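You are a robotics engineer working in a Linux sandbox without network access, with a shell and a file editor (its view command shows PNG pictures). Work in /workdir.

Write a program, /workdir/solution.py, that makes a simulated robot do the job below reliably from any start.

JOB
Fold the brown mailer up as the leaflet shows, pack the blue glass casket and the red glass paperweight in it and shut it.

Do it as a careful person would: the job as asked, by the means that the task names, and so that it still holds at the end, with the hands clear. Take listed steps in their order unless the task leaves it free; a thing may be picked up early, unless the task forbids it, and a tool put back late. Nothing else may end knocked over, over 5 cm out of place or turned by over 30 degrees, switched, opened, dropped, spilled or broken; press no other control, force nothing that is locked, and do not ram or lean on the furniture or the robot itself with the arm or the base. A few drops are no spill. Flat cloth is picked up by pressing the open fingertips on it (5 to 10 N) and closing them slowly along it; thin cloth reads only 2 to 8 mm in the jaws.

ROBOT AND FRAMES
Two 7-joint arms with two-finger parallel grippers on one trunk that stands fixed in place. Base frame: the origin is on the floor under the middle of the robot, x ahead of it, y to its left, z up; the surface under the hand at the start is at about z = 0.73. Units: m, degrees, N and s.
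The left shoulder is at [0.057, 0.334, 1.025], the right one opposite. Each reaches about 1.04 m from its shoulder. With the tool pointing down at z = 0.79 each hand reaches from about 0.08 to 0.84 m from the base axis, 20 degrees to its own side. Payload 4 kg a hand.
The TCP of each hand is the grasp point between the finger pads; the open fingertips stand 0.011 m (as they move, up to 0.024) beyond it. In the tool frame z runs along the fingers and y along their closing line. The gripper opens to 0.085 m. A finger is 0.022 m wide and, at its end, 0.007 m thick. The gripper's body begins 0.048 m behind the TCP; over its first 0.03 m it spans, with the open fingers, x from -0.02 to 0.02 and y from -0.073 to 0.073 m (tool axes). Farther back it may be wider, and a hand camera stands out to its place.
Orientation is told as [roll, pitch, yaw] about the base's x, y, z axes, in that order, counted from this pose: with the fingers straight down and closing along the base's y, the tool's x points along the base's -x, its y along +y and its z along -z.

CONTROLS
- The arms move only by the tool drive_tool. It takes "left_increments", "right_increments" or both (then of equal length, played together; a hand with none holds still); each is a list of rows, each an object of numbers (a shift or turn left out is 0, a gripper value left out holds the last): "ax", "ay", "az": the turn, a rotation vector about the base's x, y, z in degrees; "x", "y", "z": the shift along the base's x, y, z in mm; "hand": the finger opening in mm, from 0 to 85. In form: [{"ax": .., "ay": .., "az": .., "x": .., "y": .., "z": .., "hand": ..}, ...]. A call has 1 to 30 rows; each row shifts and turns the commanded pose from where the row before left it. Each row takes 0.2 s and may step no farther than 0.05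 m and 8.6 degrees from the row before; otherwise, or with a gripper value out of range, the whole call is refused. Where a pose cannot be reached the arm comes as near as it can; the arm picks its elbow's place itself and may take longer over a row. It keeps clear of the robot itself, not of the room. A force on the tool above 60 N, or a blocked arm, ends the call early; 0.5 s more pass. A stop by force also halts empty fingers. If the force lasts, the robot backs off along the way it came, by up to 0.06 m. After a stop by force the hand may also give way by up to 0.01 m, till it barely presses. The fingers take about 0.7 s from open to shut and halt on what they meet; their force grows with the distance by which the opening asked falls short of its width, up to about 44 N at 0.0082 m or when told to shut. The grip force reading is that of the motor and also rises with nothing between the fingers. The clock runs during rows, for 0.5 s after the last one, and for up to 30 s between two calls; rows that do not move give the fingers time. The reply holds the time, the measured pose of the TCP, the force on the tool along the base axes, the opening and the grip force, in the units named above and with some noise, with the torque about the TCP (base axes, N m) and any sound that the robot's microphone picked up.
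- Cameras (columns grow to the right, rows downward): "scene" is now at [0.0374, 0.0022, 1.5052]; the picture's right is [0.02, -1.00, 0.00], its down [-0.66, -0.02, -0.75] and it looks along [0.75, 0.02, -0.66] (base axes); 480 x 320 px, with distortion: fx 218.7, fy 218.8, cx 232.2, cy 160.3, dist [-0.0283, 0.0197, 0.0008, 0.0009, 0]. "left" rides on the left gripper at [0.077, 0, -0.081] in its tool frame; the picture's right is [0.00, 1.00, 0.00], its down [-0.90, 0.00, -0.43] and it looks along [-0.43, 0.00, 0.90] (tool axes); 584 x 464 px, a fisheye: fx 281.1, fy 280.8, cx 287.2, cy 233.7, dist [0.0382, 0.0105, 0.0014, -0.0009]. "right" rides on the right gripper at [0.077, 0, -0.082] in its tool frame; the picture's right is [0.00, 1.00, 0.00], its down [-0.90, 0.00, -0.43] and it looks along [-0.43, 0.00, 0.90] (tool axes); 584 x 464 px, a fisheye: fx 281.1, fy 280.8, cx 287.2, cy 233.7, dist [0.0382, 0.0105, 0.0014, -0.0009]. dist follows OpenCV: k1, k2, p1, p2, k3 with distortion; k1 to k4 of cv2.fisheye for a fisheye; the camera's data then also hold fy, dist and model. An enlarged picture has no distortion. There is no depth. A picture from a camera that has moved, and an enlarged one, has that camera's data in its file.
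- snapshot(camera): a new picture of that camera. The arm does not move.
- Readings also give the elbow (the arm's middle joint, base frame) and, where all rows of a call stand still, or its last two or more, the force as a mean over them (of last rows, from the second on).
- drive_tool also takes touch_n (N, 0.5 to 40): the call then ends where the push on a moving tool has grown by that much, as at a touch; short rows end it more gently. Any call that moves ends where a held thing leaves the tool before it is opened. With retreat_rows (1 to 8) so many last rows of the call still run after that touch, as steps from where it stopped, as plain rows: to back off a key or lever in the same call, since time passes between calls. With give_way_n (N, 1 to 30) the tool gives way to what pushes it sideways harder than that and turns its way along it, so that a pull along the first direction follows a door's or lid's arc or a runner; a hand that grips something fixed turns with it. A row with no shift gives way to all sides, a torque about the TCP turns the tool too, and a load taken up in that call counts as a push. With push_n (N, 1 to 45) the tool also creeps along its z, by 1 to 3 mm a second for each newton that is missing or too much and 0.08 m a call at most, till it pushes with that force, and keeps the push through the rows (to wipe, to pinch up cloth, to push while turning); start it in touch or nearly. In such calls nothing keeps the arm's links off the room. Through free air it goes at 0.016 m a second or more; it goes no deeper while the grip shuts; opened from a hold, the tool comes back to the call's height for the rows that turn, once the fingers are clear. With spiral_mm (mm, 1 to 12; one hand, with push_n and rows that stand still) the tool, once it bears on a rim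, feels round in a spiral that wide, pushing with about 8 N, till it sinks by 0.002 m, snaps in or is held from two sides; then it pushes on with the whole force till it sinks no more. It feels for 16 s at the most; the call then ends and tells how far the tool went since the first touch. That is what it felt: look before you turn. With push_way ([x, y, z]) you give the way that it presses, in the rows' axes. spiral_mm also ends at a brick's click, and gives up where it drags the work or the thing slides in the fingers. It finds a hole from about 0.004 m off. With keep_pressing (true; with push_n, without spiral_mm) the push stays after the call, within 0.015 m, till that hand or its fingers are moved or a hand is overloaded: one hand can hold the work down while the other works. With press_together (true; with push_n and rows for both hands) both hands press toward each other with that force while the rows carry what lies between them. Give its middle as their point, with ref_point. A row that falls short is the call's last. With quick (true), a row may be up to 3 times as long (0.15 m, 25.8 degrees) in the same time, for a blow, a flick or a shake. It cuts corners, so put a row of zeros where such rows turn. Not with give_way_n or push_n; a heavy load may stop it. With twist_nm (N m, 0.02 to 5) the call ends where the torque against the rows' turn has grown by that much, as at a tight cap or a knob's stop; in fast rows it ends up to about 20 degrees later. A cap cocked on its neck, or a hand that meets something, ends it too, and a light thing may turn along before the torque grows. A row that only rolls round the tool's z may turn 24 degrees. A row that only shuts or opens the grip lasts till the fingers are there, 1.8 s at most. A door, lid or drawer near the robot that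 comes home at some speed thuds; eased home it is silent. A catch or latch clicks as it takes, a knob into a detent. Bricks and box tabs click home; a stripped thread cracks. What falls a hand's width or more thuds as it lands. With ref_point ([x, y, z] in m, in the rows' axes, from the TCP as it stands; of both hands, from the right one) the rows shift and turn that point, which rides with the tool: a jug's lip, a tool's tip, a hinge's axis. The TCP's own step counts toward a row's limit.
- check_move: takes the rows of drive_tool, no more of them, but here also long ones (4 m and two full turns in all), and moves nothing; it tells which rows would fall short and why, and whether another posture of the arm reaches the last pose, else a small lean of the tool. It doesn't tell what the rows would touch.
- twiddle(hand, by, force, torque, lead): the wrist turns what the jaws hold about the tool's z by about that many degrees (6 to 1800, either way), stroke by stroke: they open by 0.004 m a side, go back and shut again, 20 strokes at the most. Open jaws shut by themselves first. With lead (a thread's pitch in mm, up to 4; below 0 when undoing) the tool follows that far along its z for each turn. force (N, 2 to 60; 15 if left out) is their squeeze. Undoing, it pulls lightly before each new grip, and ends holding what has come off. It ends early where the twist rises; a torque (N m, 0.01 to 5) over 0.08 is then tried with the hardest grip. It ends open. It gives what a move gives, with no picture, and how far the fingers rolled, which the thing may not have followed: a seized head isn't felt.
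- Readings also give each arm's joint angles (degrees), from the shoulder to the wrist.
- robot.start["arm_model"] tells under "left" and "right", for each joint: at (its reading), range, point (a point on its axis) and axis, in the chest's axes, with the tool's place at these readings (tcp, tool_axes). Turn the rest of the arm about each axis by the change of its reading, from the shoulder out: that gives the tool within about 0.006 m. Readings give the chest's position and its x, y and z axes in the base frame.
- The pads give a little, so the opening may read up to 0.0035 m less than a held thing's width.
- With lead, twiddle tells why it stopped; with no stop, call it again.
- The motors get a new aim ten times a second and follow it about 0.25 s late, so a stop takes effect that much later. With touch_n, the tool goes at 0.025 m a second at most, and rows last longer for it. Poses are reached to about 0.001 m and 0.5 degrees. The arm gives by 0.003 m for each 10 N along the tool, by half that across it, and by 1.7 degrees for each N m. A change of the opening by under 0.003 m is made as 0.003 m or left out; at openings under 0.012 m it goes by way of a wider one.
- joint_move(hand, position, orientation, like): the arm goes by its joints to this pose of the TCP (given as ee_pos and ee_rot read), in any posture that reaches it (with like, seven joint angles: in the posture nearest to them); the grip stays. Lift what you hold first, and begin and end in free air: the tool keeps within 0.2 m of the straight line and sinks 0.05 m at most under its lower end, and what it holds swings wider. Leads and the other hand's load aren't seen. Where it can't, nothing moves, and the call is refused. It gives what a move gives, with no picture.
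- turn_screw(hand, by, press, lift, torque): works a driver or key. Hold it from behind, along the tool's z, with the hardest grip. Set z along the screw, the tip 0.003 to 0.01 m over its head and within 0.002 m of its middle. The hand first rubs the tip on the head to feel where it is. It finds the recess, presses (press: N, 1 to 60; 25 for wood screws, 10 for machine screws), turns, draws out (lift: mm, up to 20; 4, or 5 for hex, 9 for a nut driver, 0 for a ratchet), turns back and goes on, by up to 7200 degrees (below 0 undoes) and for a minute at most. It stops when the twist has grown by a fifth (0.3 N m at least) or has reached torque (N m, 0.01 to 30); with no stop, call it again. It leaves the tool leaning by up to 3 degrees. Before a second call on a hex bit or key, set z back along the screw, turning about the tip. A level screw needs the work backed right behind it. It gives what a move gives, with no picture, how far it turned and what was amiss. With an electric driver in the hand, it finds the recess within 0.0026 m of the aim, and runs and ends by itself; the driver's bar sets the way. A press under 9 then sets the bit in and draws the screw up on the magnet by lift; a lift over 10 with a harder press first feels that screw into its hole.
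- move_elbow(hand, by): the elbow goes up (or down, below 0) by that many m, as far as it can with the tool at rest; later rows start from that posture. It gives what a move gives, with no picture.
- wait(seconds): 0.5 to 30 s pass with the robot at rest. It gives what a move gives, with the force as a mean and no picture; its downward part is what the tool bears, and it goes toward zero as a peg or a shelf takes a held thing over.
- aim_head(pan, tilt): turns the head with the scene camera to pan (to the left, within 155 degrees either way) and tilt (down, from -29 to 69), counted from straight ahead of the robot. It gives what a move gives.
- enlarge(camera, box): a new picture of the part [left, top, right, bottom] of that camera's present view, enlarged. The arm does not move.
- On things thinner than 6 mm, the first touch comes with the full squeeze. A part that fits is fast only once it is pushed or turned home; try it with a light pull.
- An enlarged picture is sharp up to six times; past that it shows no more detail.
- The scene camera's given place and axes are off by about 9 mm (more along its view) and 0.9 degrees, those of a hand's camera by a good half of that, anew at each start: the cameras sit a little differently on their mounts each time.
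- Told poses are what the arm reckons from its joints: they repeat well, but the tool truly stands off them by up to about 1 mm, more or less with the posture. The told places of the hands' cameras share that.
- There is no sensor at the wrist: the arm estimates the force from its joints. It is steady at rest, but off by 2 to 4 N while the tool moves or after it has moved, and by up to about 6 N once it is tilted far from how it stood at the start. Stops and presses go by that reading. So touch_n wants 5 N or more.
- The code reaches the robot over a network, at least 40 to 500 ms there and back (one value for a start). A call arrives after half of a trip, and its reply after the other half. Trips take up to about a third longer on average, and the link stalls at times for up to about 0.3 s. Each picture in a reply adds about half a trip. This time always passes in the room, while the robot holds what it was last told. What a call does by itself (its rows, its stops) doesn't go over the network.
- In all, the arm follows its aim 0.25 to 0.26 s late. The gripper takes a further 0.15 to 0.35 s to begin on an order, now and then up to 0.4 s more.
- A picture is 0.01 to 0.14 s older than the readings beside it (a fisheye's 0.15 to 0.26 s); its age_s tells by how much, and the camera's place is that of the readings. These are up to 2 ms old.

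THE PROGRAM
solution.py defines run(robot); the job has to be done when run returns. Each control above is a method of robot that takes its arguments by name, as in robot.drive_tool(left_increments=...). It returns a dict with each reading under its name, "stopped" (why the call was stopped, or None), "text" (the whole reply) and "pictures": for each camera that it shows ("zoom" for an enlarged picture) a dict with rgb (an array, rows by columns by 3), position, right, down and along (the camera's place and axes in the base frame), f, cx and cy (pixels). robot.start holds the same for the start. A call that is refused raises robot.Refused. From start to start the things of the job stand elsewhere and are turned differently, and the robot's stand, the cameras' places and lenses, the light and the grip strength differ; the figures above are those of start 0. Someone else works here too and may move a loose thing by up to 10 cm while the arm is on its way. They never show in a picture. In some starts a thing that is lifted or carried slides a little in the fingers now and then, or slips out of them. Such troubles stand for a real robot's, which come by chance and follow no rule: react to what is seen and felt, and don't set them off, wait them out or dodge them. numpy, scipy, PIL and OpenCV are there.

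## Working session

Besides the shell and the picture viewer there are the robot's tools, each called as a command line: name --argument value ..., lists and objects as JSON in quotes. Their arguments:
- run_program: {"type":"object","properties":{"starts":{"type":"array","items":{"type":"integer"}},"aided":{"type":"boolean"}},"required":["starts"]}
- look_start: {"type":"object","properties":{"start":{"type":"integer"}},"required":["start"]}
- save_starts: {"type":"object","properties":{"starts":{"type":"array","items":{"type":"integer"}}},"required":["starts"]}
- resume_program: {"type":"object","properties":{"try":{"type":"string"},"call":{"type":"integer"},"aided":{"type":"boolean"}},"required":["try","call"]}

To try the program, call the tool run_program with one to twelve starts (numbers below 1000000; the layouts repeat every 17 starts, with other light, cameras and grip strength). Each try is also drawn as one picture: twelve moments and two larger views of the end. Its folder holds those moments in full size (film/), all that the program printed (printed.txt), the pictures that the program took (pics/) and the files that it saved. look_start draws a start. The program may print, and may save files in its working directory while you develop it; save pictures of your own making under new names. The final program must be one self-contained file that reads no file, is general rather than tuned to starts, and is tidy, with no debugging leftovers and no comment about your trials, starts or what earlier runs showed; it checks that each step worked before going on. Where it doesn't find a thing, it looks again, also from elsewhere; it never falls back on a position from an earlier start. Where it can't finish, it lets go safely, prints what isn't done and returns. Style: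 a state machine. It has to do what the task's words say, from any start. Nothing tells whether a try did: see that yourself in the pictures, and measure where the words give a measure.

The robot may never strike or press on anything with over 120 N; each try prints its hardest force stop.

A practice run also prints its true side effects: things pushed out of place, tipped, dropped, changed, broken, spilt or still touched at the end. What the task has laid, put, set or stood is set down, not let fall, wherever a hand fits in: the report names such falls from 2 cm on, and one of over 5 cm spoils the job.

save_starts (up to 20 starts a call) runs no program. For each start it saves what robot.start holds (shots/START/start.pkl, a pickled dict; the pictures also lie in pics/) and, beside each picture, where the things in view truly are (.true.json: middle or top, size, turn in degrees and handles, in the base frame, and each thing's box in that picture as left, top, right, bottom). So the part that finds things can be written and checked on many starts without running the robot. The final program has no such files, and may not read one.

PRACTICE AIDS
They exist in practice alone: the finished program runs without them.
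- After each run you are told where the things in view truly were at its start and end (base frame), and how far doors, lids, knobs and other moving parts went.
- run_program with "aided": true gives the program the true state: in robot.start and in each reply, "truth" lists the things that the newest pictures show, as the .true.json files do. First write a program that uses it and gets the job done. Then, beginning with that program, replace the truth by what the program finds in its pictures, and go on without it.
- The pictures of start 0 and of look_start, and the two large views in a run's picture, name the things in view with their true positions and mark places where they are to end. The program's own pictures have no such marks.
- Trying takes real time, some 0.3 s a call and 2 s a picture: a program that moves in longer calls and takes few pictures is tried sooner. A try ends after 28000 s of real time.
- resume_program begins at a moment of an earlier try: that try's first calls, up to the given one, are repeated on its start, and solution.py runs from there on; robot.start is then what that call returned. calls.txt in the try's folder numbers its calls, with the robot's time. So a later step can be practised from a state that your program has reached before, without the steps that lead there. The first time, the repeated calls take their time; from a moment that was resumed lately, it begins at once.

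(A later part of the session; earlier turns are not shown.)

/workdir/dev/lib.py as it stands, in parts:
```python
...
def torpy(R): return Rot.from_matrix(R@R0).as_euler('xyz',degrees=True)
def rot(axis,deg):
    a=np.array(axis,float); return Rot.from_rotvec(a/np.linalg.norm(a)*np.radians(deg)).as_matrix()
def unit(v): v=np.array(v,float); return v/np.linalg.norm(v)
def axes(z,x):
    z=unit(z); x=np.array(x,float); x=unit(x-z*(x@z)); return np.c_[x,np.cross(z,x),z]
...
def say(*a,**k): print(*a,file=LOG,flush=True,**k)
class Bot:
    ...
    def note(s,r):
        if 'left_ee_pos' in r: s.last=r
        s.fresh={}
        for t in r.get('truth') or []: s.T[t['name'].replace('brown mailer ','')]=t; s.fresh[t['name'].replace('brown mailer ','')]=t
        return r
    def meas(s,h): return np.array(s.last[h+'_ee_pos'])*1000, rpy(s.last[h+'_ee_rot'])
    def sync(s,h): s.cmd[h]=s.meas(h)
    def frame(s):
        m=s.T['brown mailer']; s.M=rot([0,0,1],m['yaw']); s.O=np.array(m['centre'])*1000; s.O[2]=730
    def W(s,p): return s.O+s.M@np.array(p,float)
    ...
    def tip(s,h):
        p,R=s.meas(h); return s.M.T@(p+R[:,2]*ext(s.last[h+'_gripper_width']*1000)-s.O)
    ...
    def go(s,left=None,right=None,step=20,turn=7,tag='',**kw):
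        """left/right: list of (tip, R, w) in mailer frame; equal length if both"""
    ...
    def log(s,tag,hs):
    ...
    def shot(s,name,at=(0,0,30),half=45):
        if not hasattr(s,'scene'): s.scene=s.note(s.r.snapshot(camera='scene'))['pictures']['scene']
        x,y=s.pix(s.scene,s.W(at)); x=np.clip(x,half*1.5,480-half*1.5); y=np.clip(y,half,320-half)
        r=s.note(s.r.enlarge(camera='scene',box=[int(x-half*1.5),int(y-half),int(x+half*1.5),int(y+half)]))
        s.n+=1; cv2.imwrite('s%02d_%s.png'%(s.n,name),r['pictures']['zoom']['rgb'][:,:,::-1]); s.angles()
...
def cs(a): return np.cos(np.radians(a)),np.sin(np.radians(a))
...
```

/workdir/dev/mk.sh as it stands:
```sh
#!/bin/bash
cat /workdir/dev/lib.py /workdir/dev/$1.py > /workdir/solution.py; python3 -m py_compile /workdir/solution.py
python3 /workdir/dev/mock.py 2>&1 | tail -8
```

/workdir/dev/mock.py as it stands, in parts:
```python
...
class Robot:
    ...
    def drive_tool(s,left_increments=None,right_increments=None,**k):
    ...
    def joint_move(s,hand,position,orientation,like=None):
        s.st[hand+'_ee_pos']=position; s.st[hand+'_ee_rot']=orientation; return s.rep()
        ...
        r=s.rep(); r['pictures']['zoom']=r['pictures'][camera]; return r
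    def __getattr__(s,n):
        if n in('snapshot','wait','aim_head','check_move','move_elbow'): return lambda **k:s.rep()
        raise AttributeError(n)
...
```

View /workdir/runs/003_start5/leaf_left.png

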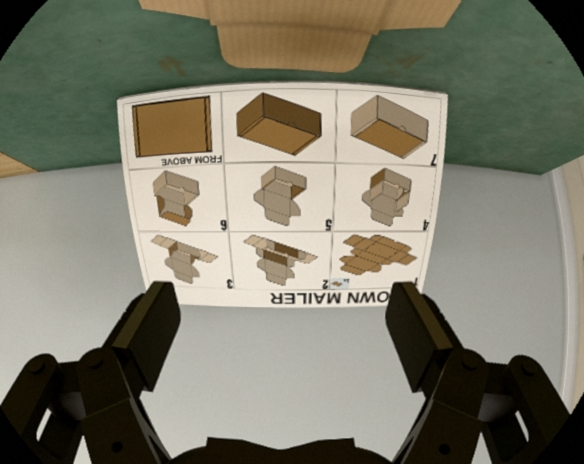

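View /workdir/tmp/ov_scene.png

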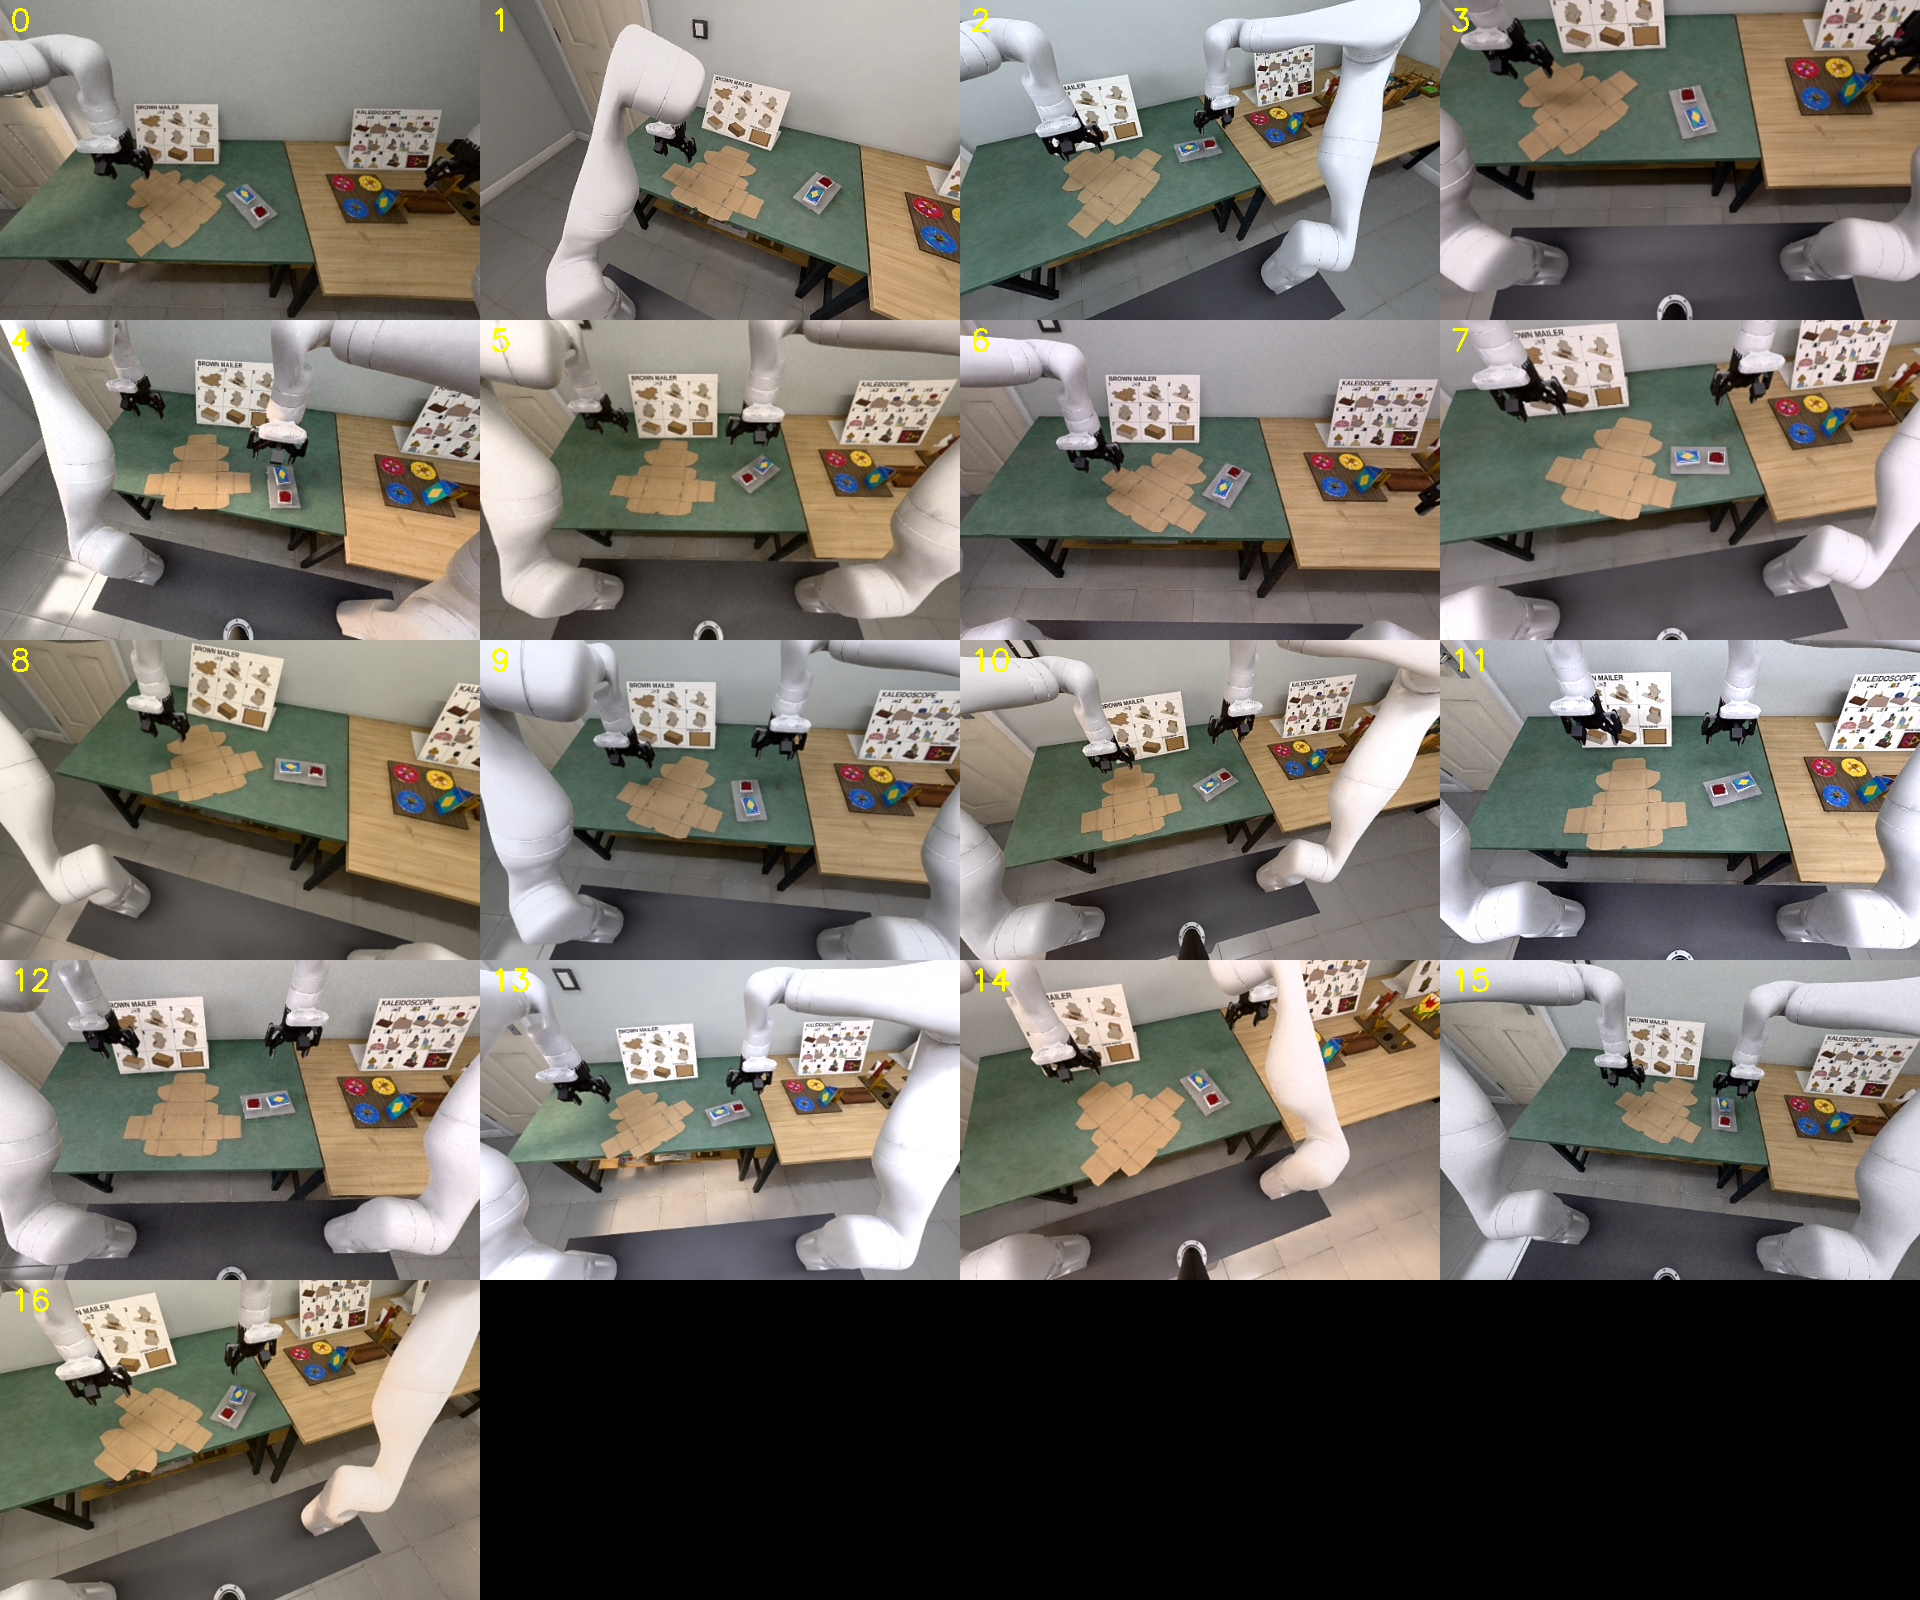

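```bash
cd /workdir
python3 - <<'E'
import json,pickle,numpy as np,cv2
for i in range(17):
    T={}
    for cam in ['scene','left','right']:
        for t in json.load(open(f'shots/{i}/pics/000_{cam}.true.json'))['things']: T[t['name']]=t
    s=pickle.load(open(f'shots/{i}/start.pkl','rb'))
    m=T['brown mailer']; b=T.get('order board'); lf=[t for n,t in T.items() if 'leaflet' in n]
    print(i,m['centre'][:2],m['yaw'],'board',b and (b['centre'][:2],b['yaw']),'leaf',[(l.get('centre'),l.get('yaw')) for l in lf],s['head pan, tilt'])
s=pickle.load(open('shots/5/start.pkl','rb'))
print([j['range'] for j in s['arm_model']['left']['joints']] if 'joints' in s['arm_model']['left'] else s['arm_model']['left'])
# ortho views of all starts
ims=[]
for i in range(17):
    s=pickle.load(open(f'shots/{i}/start.pkl','rb')); p=s['pictures']['scene']
    X,Y=np.meshgrid(np.linspace(1.1,.2,225),np.linspace(.75,-.55,325),indexing='ij')
    P=np.stack([X,Y,X*0+.73],-1)-p['position']; c=P@np.array([p['right'],p['down'],p['along']]).T
    uv,_=cv2.projectPoints(c.reshape(-1,3),np.zeros(3),np.zeros(3),np.array([[p['f'],0,p['cx']],[0,p['fy'],p['cy']],[0,0,1.]]),np.array(p['dist']))
    im=cv2.remap(p['rgb'][:,:,::-1].copy(),uv.reshape(225,325,2).astype(np.float32),None,1)
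    for x in (.3,.5,.7,.9): im[int((1.1-x)/.004),::4]=(0,255,255)
    for y in (0,.25): im[::4,int((.75-y)/.004)]=(0,255,255)
    cv2.putText(im,str(i),(5,20),0,.7,(0,0,255),2); ims.append(im)
ims+=[ims[0]*0]*3
cv2.imwrite('tmp/m.png',np.vstack([np.hstack(ims[r*5:r*5+5]) for r in range(4)]))
E
```

```text
0 [0.591, 0.221] -39.0 board None leaf [] [1.3, 41.6]
1 [0.595, 0.282] -95.0 board None leaf [] [22.7, 44.3]
2 [0.585, 0.074] -53.0 board ([0.661, -0.312], -5.0) leaf [] [-21.9, 49.5]
3 [0.572, 0.324] -46.0 board None leaf [] [-0.6, 64.1]
4 [0.431, 0.278] -77.0 board ([0.489, -0.086], -78.0) leaf [] [11.6, 58.7]
5 [0.465, 0.213] -93.0 board ([0.552, -0.212], -140.0) leaf [] [0.2, 56.9]
6 [0.606, 0.174] -123.0 board None leaf [] [1.2, 49.7]
7 [0.461, 0.137] -113.0 board ([0.494, -0.192], -10.0) leaf [] [-9.1, 59.8]
8 [0.593, 0.281] -57.0 board None leaf [] [14.0, 56.9]
9 [0.509, 0.243] -107.0 board ([0.561, -0.092], 99.0) leaf [] [5.2, 54.8]
10 [0.472, 0.171] -88.0 board None leaf [] [-11.8, 58.2]
11 [0.403, 0.205] -86.0 board ([0.536, -0.212], -163.0) leaf [] [1.5, 58.8]
12 [0.455, 0.185] -91.0 board ([0.557, -0.162], -172.0) leaf [([0.86, 0.31, 0.863], -86.0)] [-1.2, 58.0]
13 [0.621, 0.246] -56.0 board ([0.675, -0.143], 16.0) leaf [] [-4.5, 51.4]
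14 [0.399, 0.079] -58.0 board ([0.495, -0.231], -77.0) leaf [] [-18.4, 63.4]
15 [0.583, 0.133] -115.0 board ([0.632, -0.206], -90.0) leaf [] [5.7, 53.4]
16 [0.631, 0.063] 38.0 board ([0.586, -0.24], -134.0) leaf [] [-19.3, 58.5]
{'at': [19.79, 35.34, 43.08, 79.5, -24.3, 74.51, -155.54], 'range': [[-175.0, 175.0], [-126.0, 126.0], [-175.0, 175.0], [2.0, 145.0], [-175.0, 175.0], [-117.0, 117.0], [-175.0, 175.0]], 'point': [[0.06, 0.33, -0.1284], [0.0618, 0.3351, 0.0], [0.1785, 0.2999, 0.1716], [0.2947, 0.2531, 0.3407], [0.4795, 0.3304, 0.2826], [0.5725, 0.3724, 0.2543], [0.5728, 0.372, 0.0869]], 'axis': [[0.0, 0.0, -1.0], [0.3385, 0.9409, 0.0], [0.5442, -0.1958, 0.8158], [-0.277, 0.8759, 0.395], [0.8778, 0.3979, -0.2667], [-0.4133, 0.9106, -0.0017], [0.001, -0.0014, -1.0]], 'slides': [False, False, False, False, False, False, False], 'tcp': [0.5729, 0.3718, -0.0552], 'tool_axes': [[-1.0, 0.0008, -0.001], [0.0008, 1.0, -0.0014], [0.001, -0.0014, -1.0]]}
```

View /workdir/tmp/m.png

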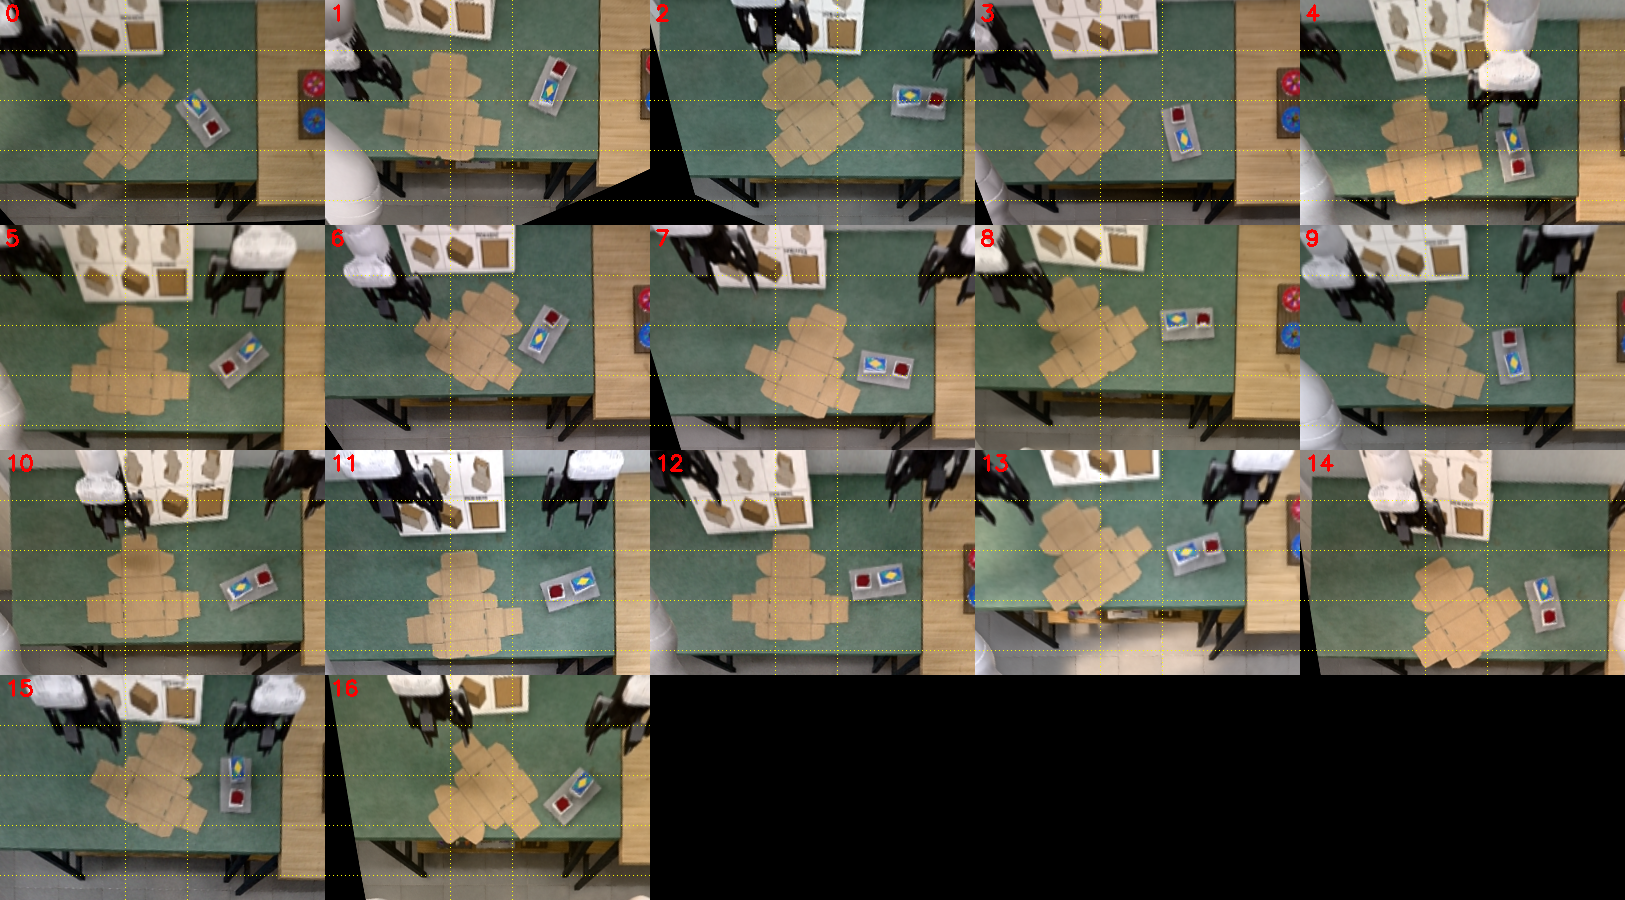

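```bash
cd /workdir; cat >> dev/lib.py <<'E'
SH={'left':np.array([57,334,1025.]),'right':np.array([57,-334,1025.])}
HOME={'left':([420,420,1000],[-13,20,0,90,0,70,0]),'right':([420,-320,1000],[-3,20,0,90,0,70,0])}
def home(b,h):
    p,like=HOME[h]; R=axes([0,0,-1],[1,0,0])
    r=b.note(b.r.joint_move(hand=h,position=list(np.array(p)/1000),orientation=list(torpy(R)),like=like)); b.cmd[h]=(np.array(p,float),R); b.log('home',[h]); say('   ',b.last[h+'_joint angles'])
def lean(h,tip,lim=690):
    d=SH[h]-tip; d[2]=0; d=unit(d)
    for a in range(0,60,2):
        c,s=cs(a); z=-(d*s+np.array([0,0,c]))
        if np.linalg.norm(tip-z*333-SH[h])<lim: break
    return z
E
cat > dev/e11.py <<'E'
def run(robot):
    b=Bot(robot); b.frame()
    for h in SH: home(b,h)
    for N,(du,dv,da) in ((4,(0,30,0)),(4,(0,0,-20)),(8,(0,0,20)),(2,(-30,0,0))):
        b.frame(); Q=rot([0,0,1],da); yaw=b.T['brown mailer']['yaw']
        pts={'left':np.array([-125,0,0.]),'right':np.array([125,0,0.])}
        R={h:b.M.T@axes(lean(h,b.W(pts[h])),[1,0,0]) for h in pts}
        up={h:np.array([0,0,3+12*np.hypot(*R[h][:2,2])]) for h in pts}
        P=lambda h,z,t=0:(rot([0,0,1],da*t)@pts[h]+np.array([du*t,dv*t,z])+up[h],R[h],0)
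        b.go(**{h:[P(h,40),P(h,4)] for h in pts},step=40)
        b.go(**{h:[P(h,-N)] for h in pts},step=4,tag='down')
        b.go(**{h:[P(h,-N,t) for t in (.25,.5,.75,1)] for h in pts},step=5,tag='drag %s'%((N,du,dv,da),))
        b.go(**{h:[P(h,40,1)] for h in pts},step=20)
        m=b.T['brown mailer']; print(N,(du,dv,da),b.M.T@(np.array(m['centre'])*1000-b.O),m['yaw']-yaw,end=' | ')
    r=robot.check_move(left_increments=[{'x':100},{'x':400},{'az':200}]); say(r['text']); say(list(r))
E
sed -i 's/        def __getattr__/XX/' dev/mock.py; dev/mk.sh e11
```

```text
4 (0, 30, 0) [0. 0. 1.] 0.0 | 4 (0, 0, -20) [0. 0. 1.] 0.0 | 8 (0, 0, 20) [0. 0. 1.] 0.0 | 2 (-30, 0, 0) [0. 0. 1.] 0.0 | mock ok 19 calls 28 s
```

run_program --starts '[5,13,19]' --aided true

```text
start 5: the program ran to its end; ended at 46 s after 19 calls; force stops 0; side effects: none; picture: runs/018_start5/film.png
truly, at the start (base frame, m): brown mailer middle [0.465, 0.213, 0.731], turned -93.0 degrees; blue glass casket middle [0.581, -0.246, 0.752], turned -134.0 degrees; brown mailer inside top [0.469, 0.213, 0.733], turned -93.0 degrees; red glass paperweight middle [0.513, -0.166, 0.75], turned 124.0 degrees; brown mailer left back ear middle [0.561, 0.318, 0.731], turned to 0.0 degrees (shut 90.0, open 0.0); brown mailer left wall top middle [0.475, 0.373, 0.731], turned to 0.0 degrees (shut 90.0, open 0.0); brown mailer left lid wing middle [0.65, 0.304, 0.731], turned to 0.0 degrees (shut 90.0, open 0.0); brown mailer left inner wall middle [0.477, 0.409, 0.731], turned to 0.0 degrees (shut 90.0, open 0.0); brown mailer left outer wall middle [0.473, 0.335, 0.731], turned to -0.0 degrees (shut 90.0, open 0.0); brown mailer back wall middle [0.556, 0.208, 0.731], turned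 to -0.0 degrees (shut 90.0, open 0.0); brown mailer lid middle [0.645, 0.202, 0.731], turned to -0.0 degrees (shut 90.0, open 0.0); brown mailer left front ear middle [0.383, 0.328, 0.731], turned to -0.0 degrees (shut 90.0, open 0.0); brown mailer tuck flap middle [0.729, 0.197, 0.731], turned to -0.0 degrees (shut 90.0, open 0.0); brown mailer right inner wall middle [0.454, 0.017, 0.731], turned to 0.0 degrees (shut 90.0, open 0.0); order board middle [0.552, -0.212, 0.735], turned -140.0 degrees; brown mailer front wall middle [0.375, 0.218, 0.731], turned to 0.0 degrees (shut 90.0, open 0.0)
truly, at the end (base frame, m): brown mailer middle [0.489, 0.235, 0.732], turned -93.0 degrees; blue glass casket middle [0.581, -0.246, 0.752], turned -134.0 degrees; brown mailer inside top [0.493, 0.235, 0.733], turned -93.0 degrees; red glass paperweight middle [0.513, -0.166, 0.75], turned 124.0 degrees; brown mailer right outer wall middle [0.483, 0.112, 0.731], turned to -0.0 degrees (shut 90.0, open 0.0); brown mailer left outer wall middle [0.495, 0.357, 0.731], turned to -0.0 degrees (shut 90.0, open 0.0); brown mailer left wall top middle [0.496, 0.395, 0.732], turned to 0.5 degrees (shut 90.0, open 0.0); brown mailer right wall top middle [0.482, 0.075, 0.732], turned to 0.4 degrees (shut 90.0, open 0.0); brown mailer left inner wall middle [0.498, 0.431, 0.732], turned to -0.0 degrees (shut 90.0, open 0.0); brown mailer right inner wall middle [0.48, 0.038, 0.732], turned to -0.0 degrees (shut 90.0, open 0.0); brown mailer right front ear middle [0.395, 0.129, 0.732], turned to 0.0 degrees (shut 90.0, open 0.0); brown mailer right back ear middle [0.573, 0.121, 0.732], turned to 0.0 degrees (shut 90.0, open 0.0); brown mailer left front ear middle [0.405, 0.349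, 0.732], turned to 0.0 degrees (shut 90.0, open 0.0); brown mailer left back ear middle [0.583, 0.341, 0.732], turned to 0.0 degrees (shut 90.0, open 0.0); brown mailer front wall middle [0.399, 0.239, 0.732], turned to 0.0 degrees (shut 90.0, open 0.0); brown mailer back wall middle [0.58, 0.231, 0.731], turned to -0.0 degrees (shut 90.0, open 0.0)
truly, parts that move: brown mailer left back ear turns from 90 (shut) to 0 (open) degrees: 0 at the start, 0 to 0 on the way, 0 at the end; brown mailer left wall top turns from 90 (shut) to 0 (open) degrees: 0 at the start, 0 to 0.5 on the way, 0.5 at the end; brown mailer left lid wing turns from 90 (shut) to 0 (open) degrees: 0 at the start, 0 to 0 on the way, 0 at the end; brown mailer left inner wall turns from 90 (shut) to 0 (open) degrees: 0 at the start, 0 to 0 on the way, -0 at the end; brown mailer left outer wall turns from 90 (shut) to 0 (open) degrees: -0 at the start, -0 to -0 on the way, -0 at the end; brown mailer back wall turns from 90 (shut) to 0 (open) degrees: -0 at the start, -0 to -0 on the way, -0 at the end; brown mailer lid turns from 90 (shut) to 0 (open) degrees: -0 at the start, -0 to -0 on the way, -0 at the end; brown mailer left front ear turns from 90 (shut) to 0 (open) degrees: -0 at the start, -0 to 0.1 on the way, 0 at the end
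4 (0, 30, 0) [-1.2 22.   2. ] -1.0 | 4 (0, 0, -20) [-0.1  1.   2. ] -9.0 | 8 (0, 0, 20) [-1.  -0.2  2. ] 11.0 | 2 (-30, 0, 0) [-21.    0.3   2. ] -1.0 |

start 13: the program ran to its end; ended at 48 s after 19 calls; force stops 0; side effects: none; picture: runs/018_start13/film.png
truly, at the start (base frame, m): brown mailer middle [0.621, 0.246, 0.731], turned -56.0 degrees; blue glass casket middle [0.663, -0.1, 0.752], turned 22.0 degrees; brown mailer inside top [0.625, 0.248, 0.733], turned -56.0 degrees; red glass paperweight middle [0.692, -0.201, 0.75], turned -80.0 degrees; brown mailer left wall top middle [0.532, 0.379, 0.731], turned to 0.0 degrees (shut 90.0, open 0.0); brown mailer left outer wall middle [0.553, 0.348, 0.731], turned to -0.0 degrees (shut 90.0, open 0.0); brown mailer left inner wall middle [0.512, 0.409, 0.731], turned to 0.0 degrees (shut 90.0, open 0.0); brown mailer left front ear middle [0.486, 0.288, 0.731], turned to -0.0 degrees (shut 90.0, open 0.0); brown mailer left back ear middle [0.634, 0.387, 0.731], turned to 0.0 degrees (shut 90.0, open 0.0); order board middle [0.675, -0.143, 0.735], turned 16.0 degrees; brown mailer front wall middle [0.547, 0.196, 0.731], turned to 0.0 degrees (shut 90.0, open 0.0); brown mailer back wall middle [0.697, 0.297, 0.731], turned to -0.0 degrees (shut 90.0, open 0.0); brown mailer left lid wing middle [0.713, 0.431, 0.731], turned to 0.0 degrees (shut 90.0, open 0.0); brown mailer lid middle [0.77, 0.346, 0.731], turned to -0.0 degrees (shut 90.0, open 0.0); brown mailer right front ear middle [0.609, 0.105, 0.731], turned to -0.0 degrees (shut 90.0, open 0.0); brown mailer right outer wall middle [0.69, 0.145, 0.731], turned to -0.0 degrees (shut 90.0, open 0.0)
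truly, at the end (base frame, m): brown mailer middle [0.631, 0.281, 0.732], turned -56.0 degrees; blue glass casket middle [0.663, -0.1, 0.752], turned 22.0 degrees; brown mailer inside top [0.634, 0.283, 0.733], turned -56.0 degrees; red glass paperweight middle [0.692, -0.201, 0.75], turned -80.0 degrees; brown mailer left outer wall middle [0.562, 0.382, 0.732], turned to 0.0 degrees (shut 90.0, open 0.0); brown mailer right outer wall middle [0.699, 0.18, 0.731], turned to -0.0 degrees (shut 90.0, open 0.0); brown mailer left wall top middle [0.541, 0.413, 0.732], turned to 0.5 degrees (shut 90.0, open 0.0); brown mailer right wall top middle [0.72, 0.149, 0.732], turned to 0.2 degrees (shut 90.0, open 0.0); brown mailer left inner wall middle [0.52, 0.444, 0.732], turned to -0.0 degrees (shut 90.0, open 0.0); brown mailer right inner wall middle [0.741, 0.118, 0.732], turned to -0.0 degrees (shut 90.0, open 0.0); brown mailer right front ear middle [0.619, 0.14, 0.732], turned to 0.0 degrees (shut 90.0, open 0.0); brown mailer left front ear middle [0.495, 0.322, 0.732], turned to 0.0 degrees (shut 90.0, open 0.0); brown mailer left back ear middle [0.642, 0.422, 0.732], turned to 0.0 degrees (shut 90.0, open 0.0); brown mailer right back ear middle [0.766, 0.24, 0.732], turned to 0.0 degrees (shut 90.0, open 0.0); brown mailer front wall middle [0.556, 0.23, 0.732], turned to 0.0 degrees (shut 90.0, open 0.0); brown mailer back wall middle [0.706, 0.332, 0.732], turned to -0.0 degrees (shut 90.0, open 0.0)
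truly, parts that move: brown mailer left wall top turns from 90 (shut) to 0 (open) degrees: 0 at the start, 0 to 0.5 on the way, 0.5 at the end; brown mailer left outer wall turns from 90 (shut) to 0 (open) degrees: -0 at the start, -0 to -0 on the way, 0 at the end; brown mailer left inner wall turns from 90 (shut) to 0 (open) degrees: 0 at the start, 0 to 0 on the way, -0 at the end; brown mailer left front ear turns from 90 (shut) to 0 (open) degrees: -0 at the start, -0 to -0 on the way, 0 at the end; brown mailer left back ear turns from 90 (shut) to 0 (open) degrees: 0 at the start, 0 to 0 on the way, 0 at the end; brown mailer front wall turns from 90 (shut) to 0 (open) degrees: 0 at the start, 0 to 0.1 on the way, 0 at the end; brown mailer back wall turns from 90 (shut) to 0 (open) degrees: -0 at the start, -0 to -0 on the way, -0 at the end; brown mailer left lid wing turns from 90 (shut) to 0 (open) degrees: 0 at the start, 0 to 0 on the way, 0 at the end
4 (0, 30, 0) [ 0.1 25.2  2. ] 0.0 | 4 (0, 0, -20) [1.4 3.9 2. ] -11.0 | 8 (0, 0, 20) [-0.8 -1.8  2. ] 12.0 | 2 (-30, 0, 0) [-23.8   0.8   2. ] -1.0 |

start 19: the program ran to its end; ended at 44 s after 19 calls; force stops 0; side effects: none; picture: runs/018_start19/film.png
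truly, at the start (base frame, m): brown mailer middle [0.585, 0.074, 0.731], turned -53.0 degrees; blue glass casket middle [0.665, -0.267, 0.752], turned 1.0 degrees; brown mailer inside top [0.588, 0.077, 0.733], turned -53.0 degrees; red glass paperweight middle [0.656, -0.372, 0.75], turned -101.0 degrees; brown mailer left front ear middle [0.447, 0.108, 0.731], turned to -0.0 degrees (shut 90.0, open 0.0); brown mailer left outer wall middle [0.511, 0.172, 0.731], turned to -0.0 degrees (shut 90.0, open 0.0); brown mailer front wall middle [0.513, 0.02, 0.731], turned to 0.0 degrees (shut 90.0, open 0.0); brown mailer left wall top middle [0.488, 0.202, 0.731], turned to 0.0 degrees (shut 90.0, open 0.0); brown mailer left inner wall middle [0.466, 0.231, 0.731], turned to 0.0 degrees (shut 90.0, open 0.0); order board middle [0.661, -0.312, 0.735], turned -5.0 degrees; brown mailer left back ear middle [0.589, 0.216, 0.731], turned to 0.0 degrees (shut 90.0, open 0.0); brown mailer right front ear middle [0.581, -0.067, 0.731], turned to -0.0 degrees (shut 90.0, open 0.0); brown mailer back wall middle [0.657, 0.129, 0.731], turned to -0.0 degrees (shut 90.0, open 0.0); brown mailer right outer wall middle [0.659, -0.023, 0.731], turned to -0.0 degrees (shut 90.0, open 0.0); brown mailer left lid wing middle [0.666, 0.264, 0.731], turned to 0.0 degrees (shut 90.0, open 0.0); brown mailer right wall top middle [0.682, -0.053, 0.731], turned to 0.0 degrees (shut 90.0, open 0.0)
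truly, at the end (base frame, m): brown mailer middle [0.587, 0.101, 0.732], turned -43.0 degrees; blue glass casket middle [0.665, -0.267, 0.752], turned 1.0 degrees; brown mailer inside top [0.589, 0.104, 0.733], turned -43.0 degrees; red glass paperweight middle [0.656, -0.372, 0.75], turned -101.0 degrees; brown mailer left outer wall middle [0.498, 0.185, 0.732], turned to 0.0 degrees (shut 90.0, open 0.0); brown mailer right outer wall middle [0.676, 0.017, 0.731], turned to -0.0 degrees (shut 90.0, open 0.0); brown mailer left wall top middle [0.47, 0.21, 0.732], turned to 0.5 degrees (shut 90.0, open 0.0); brown mailer right wall top middle [0.703, -0.009, 0.732], turned to 0.3 degrees (shut 90.0, open 0.0); brown mailer left inner wall middle [0.444, 0.236, 0.732], turned to -0.0 degrees (shut 90.0, open 0.0); brown mailer right inner wall middle [0.73, -0.034, 0.732], turned to -0.0 degrees (shut 90.0, open 0.0); brown mailer right front ear middle [0.606, -0.04, 0.732], turned to 0.0 degrees (shut 90.0, open 0.0); brown mailer left front ear middle [0.446, 0.111, 0.732], turned to 0.0 degrees (shut 90.0, open 0.0); brown mailer right back ear middle [0.728, 0.09, 0.732], turned to 0.0 degrees (shut 90.0, open 0.0); brown mailer left back ear middle [0.568, 0.241, 0.732], turned to 0.1 degrees (shut 90.0, open 0.0); brown mailer front wall middle [0.525, 0.035, 0.732], turned to 0.0 degrees (shut 90.0, open 0.0); brown mailer back wall middle [0.649, 0.167, 0.732], turned to -0.0 degrees (shut 90.0, open 0.0)
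truly, parts that move: brown mailer left front ear turns from 90 (shut) to 0 (open) degrees: -0 at the start, -0 to -0 on the way, 0 at the end; brown mailer left outer wall turns from 90 (shut) to 0 (open) degrees: -0 at the start, -0 to -0 on the way, 0 at the end; brown mailer front wall turns from 90 (shut) to 0 (open) degrees: 0 at the start, 0 to 0 on the way, 0 at the end; brown mailer left wall top turns from 90 (shut) to 0 (open) degrees: 0 at the start, 0 to 0.5 on the way, 0.5 at the end; brown mailer left inner wall turns from 90 (shut) to 0 (open) degrees: 0 at the start, 0 to 0 on the way, -0 at the end; brown mailer left back ear turns from 90 (shut) to 0 (open) degrees: 0 at the start, 0 to 0.1 on the way, 0.1 at the end; brown mailer right front ear turns from 90 (shut) to 0 (open) degrees: -0 at the start, -0 to -0 on the way, 0 at the end; brown mailer back wall turns from 90 (shut) to 0 (open) degrees: -0 at the start, -0 to -0 on the way, -0 at the end
4 (0, 30, 0) [ 0.5 22.2  2. ] 0.0 | 4 (0, 0, -20) [-0.8  0.6  2. ] -1.0 | 8 (0, 0, 20) [ 1. -2.  2.] 11.0 | 2 (-30, 0, 0) [-21.2   0.7   2. ] 0.0 |
```

```bash
cd /workdir; grep -v '^  *t=' runs/018_start19/log.txt | cut -c1-260
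```

```text
home       t=7 | l tip[-375.1   76.   259.2] F[0.6 0.  0.1]        M[0. 0. 1.] -53 0
    [-19.9, 11.7, -6.8, 102.3, 1.3, 66.0, 12.7]
home       t=15 | r tip[ 215.3 -368.3  259.4] F[-0.1  0.8 -0.6]        M[0. 0. 1.] -53 0
    [-6.6, 10.4, -9.6, 103.9, 2.0, 65.7, -3.7]
down       t=19 | l tip[-124.7    0.     2.1] F[-0.9 -0.3  5.7] ERR[ 0.1 -0.1  3.1] | r tip[125.2  -0.1   2.3] F[-0.9 -1.8  4.8] ERR[ 0.1 -0.2  3.3]        M[0. 0. 1.] -53 0
drag (4, 0, 30, 0) t=22 | l tip[-123.8   28.3    2.1] F[ 0.4 -4.8  7.2] ERR[-0.6 -1.8  3.1] | r tip[124.8  29.3   2.5] F[-0.4 -1.7  4.2] ERR[-0.7 -0.1  3.5]        M[ 0.5 22.2  1. ] -53 0
down       t=25 | l tip[-124.2    0.1    2. ] F[-1.4  0.2  4.2] ERR[ 0.5 -0.4  3. ] | r tip[124.6   0.1   2.8] F[-0.4 -0.5  4.1] ERR[-0.3  0.4  3.4]        M[0. 0. 1.] -53 0
drag (4, 0, 0, -20) t=28 | l tip[-116.4   41.6    2.1] F[-0.5 -3.7  5.9] ERR[-0.3 -1.5  3.1] | r tip[118.4 -41.3   2.8] F[1.7 3.3 4.8] ERR[1.5 0.  3.4]        M[-0.8  0.6  1. ] -54 0
down       t=33 | l tip[-125.2    0.5    1.9] F[-2.8 -2.8 10.9] ERR[0.2 0.4 6.9] | r tip[124.9   0.4   2.4] F[-0.9 -2.4  8.2] ERR[0.2 0.3 7. ]        M[0. 0. 1.] -54 0
drag (8, 0, 0, 20) t=36 | l tip[-116.5  -37.     2. ] F[-1.7  4.1 12. ] ERR[4.9 2.5 7. ] | r tip[119.6  42.    2.5] F[ 1.1 -3.3  7.7] ERR[ 0.5 -2.1  7.1]       lwt=0 M[ 1. -2.  1.] -43 0
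down       t=40 | l tip[-124.9    0.5    2. ] F[-1.8 -1.6  2.4] | r tip[125.   -0.2   3.2] F[-0.8  1.2  2. ]       lwt=0 M[0. 0. 1.] -43 0
drag (2, -30, 0, 0) t=42 | l tip[-154.9    1.3    2.2] F[0.5 0.6 1.3] | r tip[94.2 -0.3  3.4] F[1.3 1.4 1.8]       lwt=0 M[-21.2   0.7   1. ] -43 0
left hand would fall short: row 2, 3 (row 2: joint 4 at its end (1 is at the shoulder); short by 0.211 m and 0.0 degrees; no clear posture reaches the last pose from here)
['stopped', 'text', 'left hand would fall short', 'truth', 'pictures']
```

```bash
cd /workdir
cat > dev/mk.sh <<'E'
#!/bin/bash
cd /workdir/dev; cat lib.py $(for a in "$@"; do echo $a.py; done) > /workdir/solution.py; python3 -m py_compile /workdir/solution.py
python3 /workdir/dev/mock.py 2>&1 | tail -8
E
cat > dev/ops.py <<'E'
HAND={1:'right',-1:'left'}; SIDE={'right':1,'left':-1}
DOWN=[0,0,-1]
def tilted(az,lean,cam):
    """hand whose wrist lies toward azimuth az (deg from +u), leaning by lean; camera toward cam"""
    c,s=cs(lean); ca,sa=cs(az); return axes([-s*ca,-s*sa,-c],cam)
def low(R): return 11*abs(R[2,0])+7*abs(R[2,1])
def park(b,*hs,z=260):
    """straight up, then aside"""
    up={};to={}
    for h in hs:
        t=b.tip(h); R=b.M.T@b.cmd[h][1]
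        up[h]=[([t[0],t[1],max(z,t[2])],R,b.w[h])]
        p=np.array([430,b.O[1]-SIDE[h]*290,730+z]); to[h]=[(b.M.T@(p-b.O),b.M.T@axes(DOWN,[1,0,0]),b.w[h])]
    b.go(**{h:up[h]+to[h] for h in hs},step=45,turn=8.4)
def hold(b,h,at,R,n=28,z=200):
    P=lambda z:([at[0],at[1],z+low(R)],R,0)
    b.go(**{h:[P(z),P(30),P(6)]},step=45,turn=8.4)
    b.note(b.r.drive_tool(**{h+'_increments':[{'x':0}]*8},push_n=n,push_way=DOWN,keep_pressing=True)); b.sync(h); b.log('hold',[h]); b.frame()
def unhold(b,h):
    t=b.tip(h); R=b.M.T@b.meas(h)[1]; b.sync(h)
    b.go(**{h:[(t+[0,0,20],R,0)]},step=10)
def front_wall(b,over=137):
    b.frame(); R=axes(DOWN,[0,1,0])
    hold(b,'right',(8,32),tilted(20,22,[.3,-1,0]))
    P=lambda v,z,u=-28:([u,v,z],R,0)
    z0=-.3
    b.go(left=[P(-145,200),P(-145,20),P(-145,z0)],step=40,turn=8.4,tag='down')
    def arc(a,bite):
        c,s=cs(a); return P(-56.5-11-68*c+bite*c,z0+68*s-bite*s*.45)
    def at(a):
        c,s=cs(a)
        if a<=90: return P(-56.5-68*c-1.5*s-9,68*s-15)
        return P(-56.5-50*c-1.5*s-9,1.5+50*s)
    b.go(left=[P(-137,z0),arc(0,4),arc(0,8)]+[arc(a,9+a/15) for a in (2,5,9,14,19,24,29,34,39,44)],step=8,tag='pry')
    b.go(left=[at(a) for a in (55,70,90,105,120,over)],step=8,tag='over')
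    b.go(left=[at(a) for a in (120,105,90,75)]+[P(-100,90)],step=12,tag='off')
    unhold(b,'right'); park(b,'left','right')
def carry(b,h,to,yaw,u=0,flip=1):
    """pinch the front wall and bring the mailer to a pose"""
    b.frame(); a=b.T['front wall']['now']; c,s=cs(a)
    R=axes([0,c,-s],[flip,0,0]); P=lambda r,w:([u,-56.5-r*c,1.5+r*s],R,w)
    b.go(**{h:[P(200,40),P(90,40),P(30,40)]},step=40,turn=8.4)
    b.go(**{h:[P(30,0)]*4},tag='pinch')
    M0,O0=b.M,b.O; y0=b.T['brown mailer']['yaw']; path=[]
    for t in np.linspace(0,1,7)[1:]:
        Q=rot([0,0,1],(yaw-y0)*t); d=M0.T@np.r_[np.array(to)-O0[:2],0]*t; p=P(30,0); path.append((Q@p[0]+d,Q@R,0))
    b.go(**{h:path},step=15,turn=4,tag='carry')
    b.M=rot([0,0,1],yaw); b.O=np.r_[to,730.]
    b.go(**{h:[P(30,40)]*3+[P(100,40)]},step=30,tag='let go'); b.frame(); park(b,h)
def back_wall(b):
    b.frame(); R=axes(DOWN,[0,-1,0])
    hold(b,'right',(138,-15),tilted(0,30,[-1,0,0]) if 0 else tilted(0,30,[1,0,0]))
    P=lambda v,z,u=40:([u,v,z],R,0)
    z0=-.3
    b.go(left=[P(315,260),P(315,20),P(315,z0)],step=40,turn=8.4,tag='down')
    def arc(a,bite):
        c,s=cs(a); return P(56.5+11+(238.5-bite)*c,z0+238.5*s-min(18,a*.6))
    b.go(left=[P(308,z0),arc(0,2),arc(0,5)]+[arc(a,5) for a in (.6,1.5,3,5,7,10)],step=10,tag='pry')
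    for a in (20,35,50): b.go(left=[arc(a-7,5),arc(a,4)],step=15,tag='up%d'%a)
    def at(a):
        c,s=cs(a); return P(56.5+11+215*c,1.5+215*s)
    b.go(left=[arc(60,4),arc(75,4),at(90)],step=15,tag='90')
    for a in (105,120,135,145): b.go(left=[at(a-7),at(a)],step=15,tag='to%d'%a)
    b.go(left=[at(a) for a in (135,120,105,90,75)],step=25,tag='off')
    b.shot('back',(0,50,80),60)
E
cat > dev/e12.py <<'E'
def run(robot):
    b=Bot(robot); b.frame()
    for h in SH: home(b,h)
    front_wall(b); b.shot('front',(0,0,30))
    carry(b,'left',(440,250),-55,u=-30)
    back_wall(b)
E
dev/mk.sh ops e12
```

```text
mock ok 31 calls 76 s
```

run_program --starts '[5]' --aided true

```text
start 5: the program ran to its end; ended at 91 s after 31 calls; force stops 0; side effects: post box right side is still touched; picture: runs/019_start5/film.png
truly, at the start (base frame, m): brown mailer middle [0.465, 0.213, 0.731], turned -93.0 degrees; blue glass casket middle [0.581, -0.246, 0.752], turned -134.0 degrees; brown mailer inside top [0.469, 0.213, 0.733], turned -93.0 degrees; red glass paperweight middle [0.513, -0.166, 0.75], turned 124.0 degrees; brown mailer left back ear middle [0.561, 0.318, 0.731], turned to 0.0 degrees (shut 90.0, open 0.0); brown mailer left wall top middle [0.475, 0.373, 0.731], turned to 0.0 degrees (shut 90.0, open 0.0); brown mailer left lid wing middle [0.65, 0.304, 0.731], turned to 0.0 degrees (shut 90.0, open 0.0); brown mailer left inner wall middle [0.477, 0.409, 0.731], turned to 0.0 degrees (shut 90.0, open 0.0); brown mailer left outer wall middle [0.473, 0.335, 0.731], turned to -0.0 degrees (shut 90.0, open 0.0); brown mailer back wall middle [0.556, 0.208, 0.731], turned to -0.0 degrees (shut 90.0, open 0.0); brown mailer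 lid middle [0.645, 0.202, 0.731], turned to -0.0 degrees (shut 90.0, open 0.0); brown mailer left front ear middle [0.383, 0.328, 0.731], turned to -0.0 degrees (shut 90.0, open 0.0); brown mailer tuck flap middle [0.729, 0.197, 0.731], turned to -0.0 degrees (shut 90.0, open 0.0); brown mailer right inner wall middle [0.454, 0.017, 0.731], turned to 0.0 degrees (shut 90.0, open 0.0); order board middle [0.552, -0.212, 0.735], turned -140.0 degrees; brown mailer front wall middle [0.375, 0.218, 0.731], turned to 0.0 degrees (shut 90.0, open 0.0)
truly, at the end (base frame, m): brown mailer middle [0.475, 0.213, 0.732], turned -94.0 degrees; blue glass casket middle [0.581, -0.246, 0.752], turned -134.0 degrees; brown mailer inside top [0.479, 0.213, 0.733], turned -94.0 degrees; red glass paperweight middle [0.513, -0.166, 0.75], turned 124.0 degrees; brown mailer right wall top middle [0.464, 0.054, 0.731], turned to 1.4 degrees (shut 90.0, open 0.0); brown mailer right outer wall middle [0.467, 0.091, 0.731], turned to -0.1 degrees (shut 90.0, open 0.0); brown mailer right inner wall middle [0.462, 0.017, 0.732], turned to -0.0 degrees (shut 90.0, open 0.0); brown mailer right front ear middle [0.378, 0.109, 0.732], turned to 0.0 degrees (shut 90.0, open 0.0); brown mailer right back ear middle [0.556, 0.098, 0.732], turned to 0.0 degrees (shut 90.0, open 0.0); brown mailer front wall middle [0.385, 0.219, 0.732], turned to 0.0 degrees (shut 90.0, open 0.0); brown mailer back wall middle [0.565, 0.207, 0.732], turned to -0.0 degrees (shut 90.0, open 0.0); brown mailer right lid wing middle [0.647, 0.1, 0.732], turned to 0.0 degrees (shut 90.0, open 0.0); brown mailer lid middle [0.654, 0.202, 0.732], turned to 0.0 degrees (shut 90.0, open 0.0); brown mailer left front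 ear middle [0.393, 0.329, 0.732], turned to 0.0 degrees (shut 90.0, open 0.0); brown mailer left outer wall middle [0.482, 0.336, 0.732], turned to -0.0 degrees (shut 90.0, open 0.0); brown mailer tuck flap middle [0.739, 0.196, 0.732], turned to 0.0 degrees (shut 90.0, open 0.0)
truly, parts that move: brown mailer left back ear turns from 90 (shut) to 0 (open) degrees: 0 at the start, 0 to 0 on the way, -0 at the end; brown mailer left wall top turns from 90 (shut) to 0 (open) degrees: 0 at the start, 0 to 0 on the way, 0 at the end; brown mailer left lid wing turns from 90 (shut) to 0 (open) degrees: 0 at the start, 0 to 0 on the way, 0 at the end; brown mailer left inner wall turns from 90 (shut) to 0 (open) degrees: 0 at the start, 0 to 0 on the way, 0 at the end; brown mailer left outer wall turns from 90 (shut) to 0 (open) degrees: -0 at the start, -0 to -0 on the way, -0 at the end; brown mailer back wall turns from 90 (shut) to 0 (open) degrees: -0 at the start, -0 to -0 on the way, -0 at the end; brown mailer lid turns from 90 (shut) to 0 (open) degrees: -0 at the start, -0 to -0 on the way, 0 at the end; brown mailer left front ear turns from 90 (shut) to 0 (open) degrees: -0 at the start, -0 to -0 on the way, 0 at the end
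```

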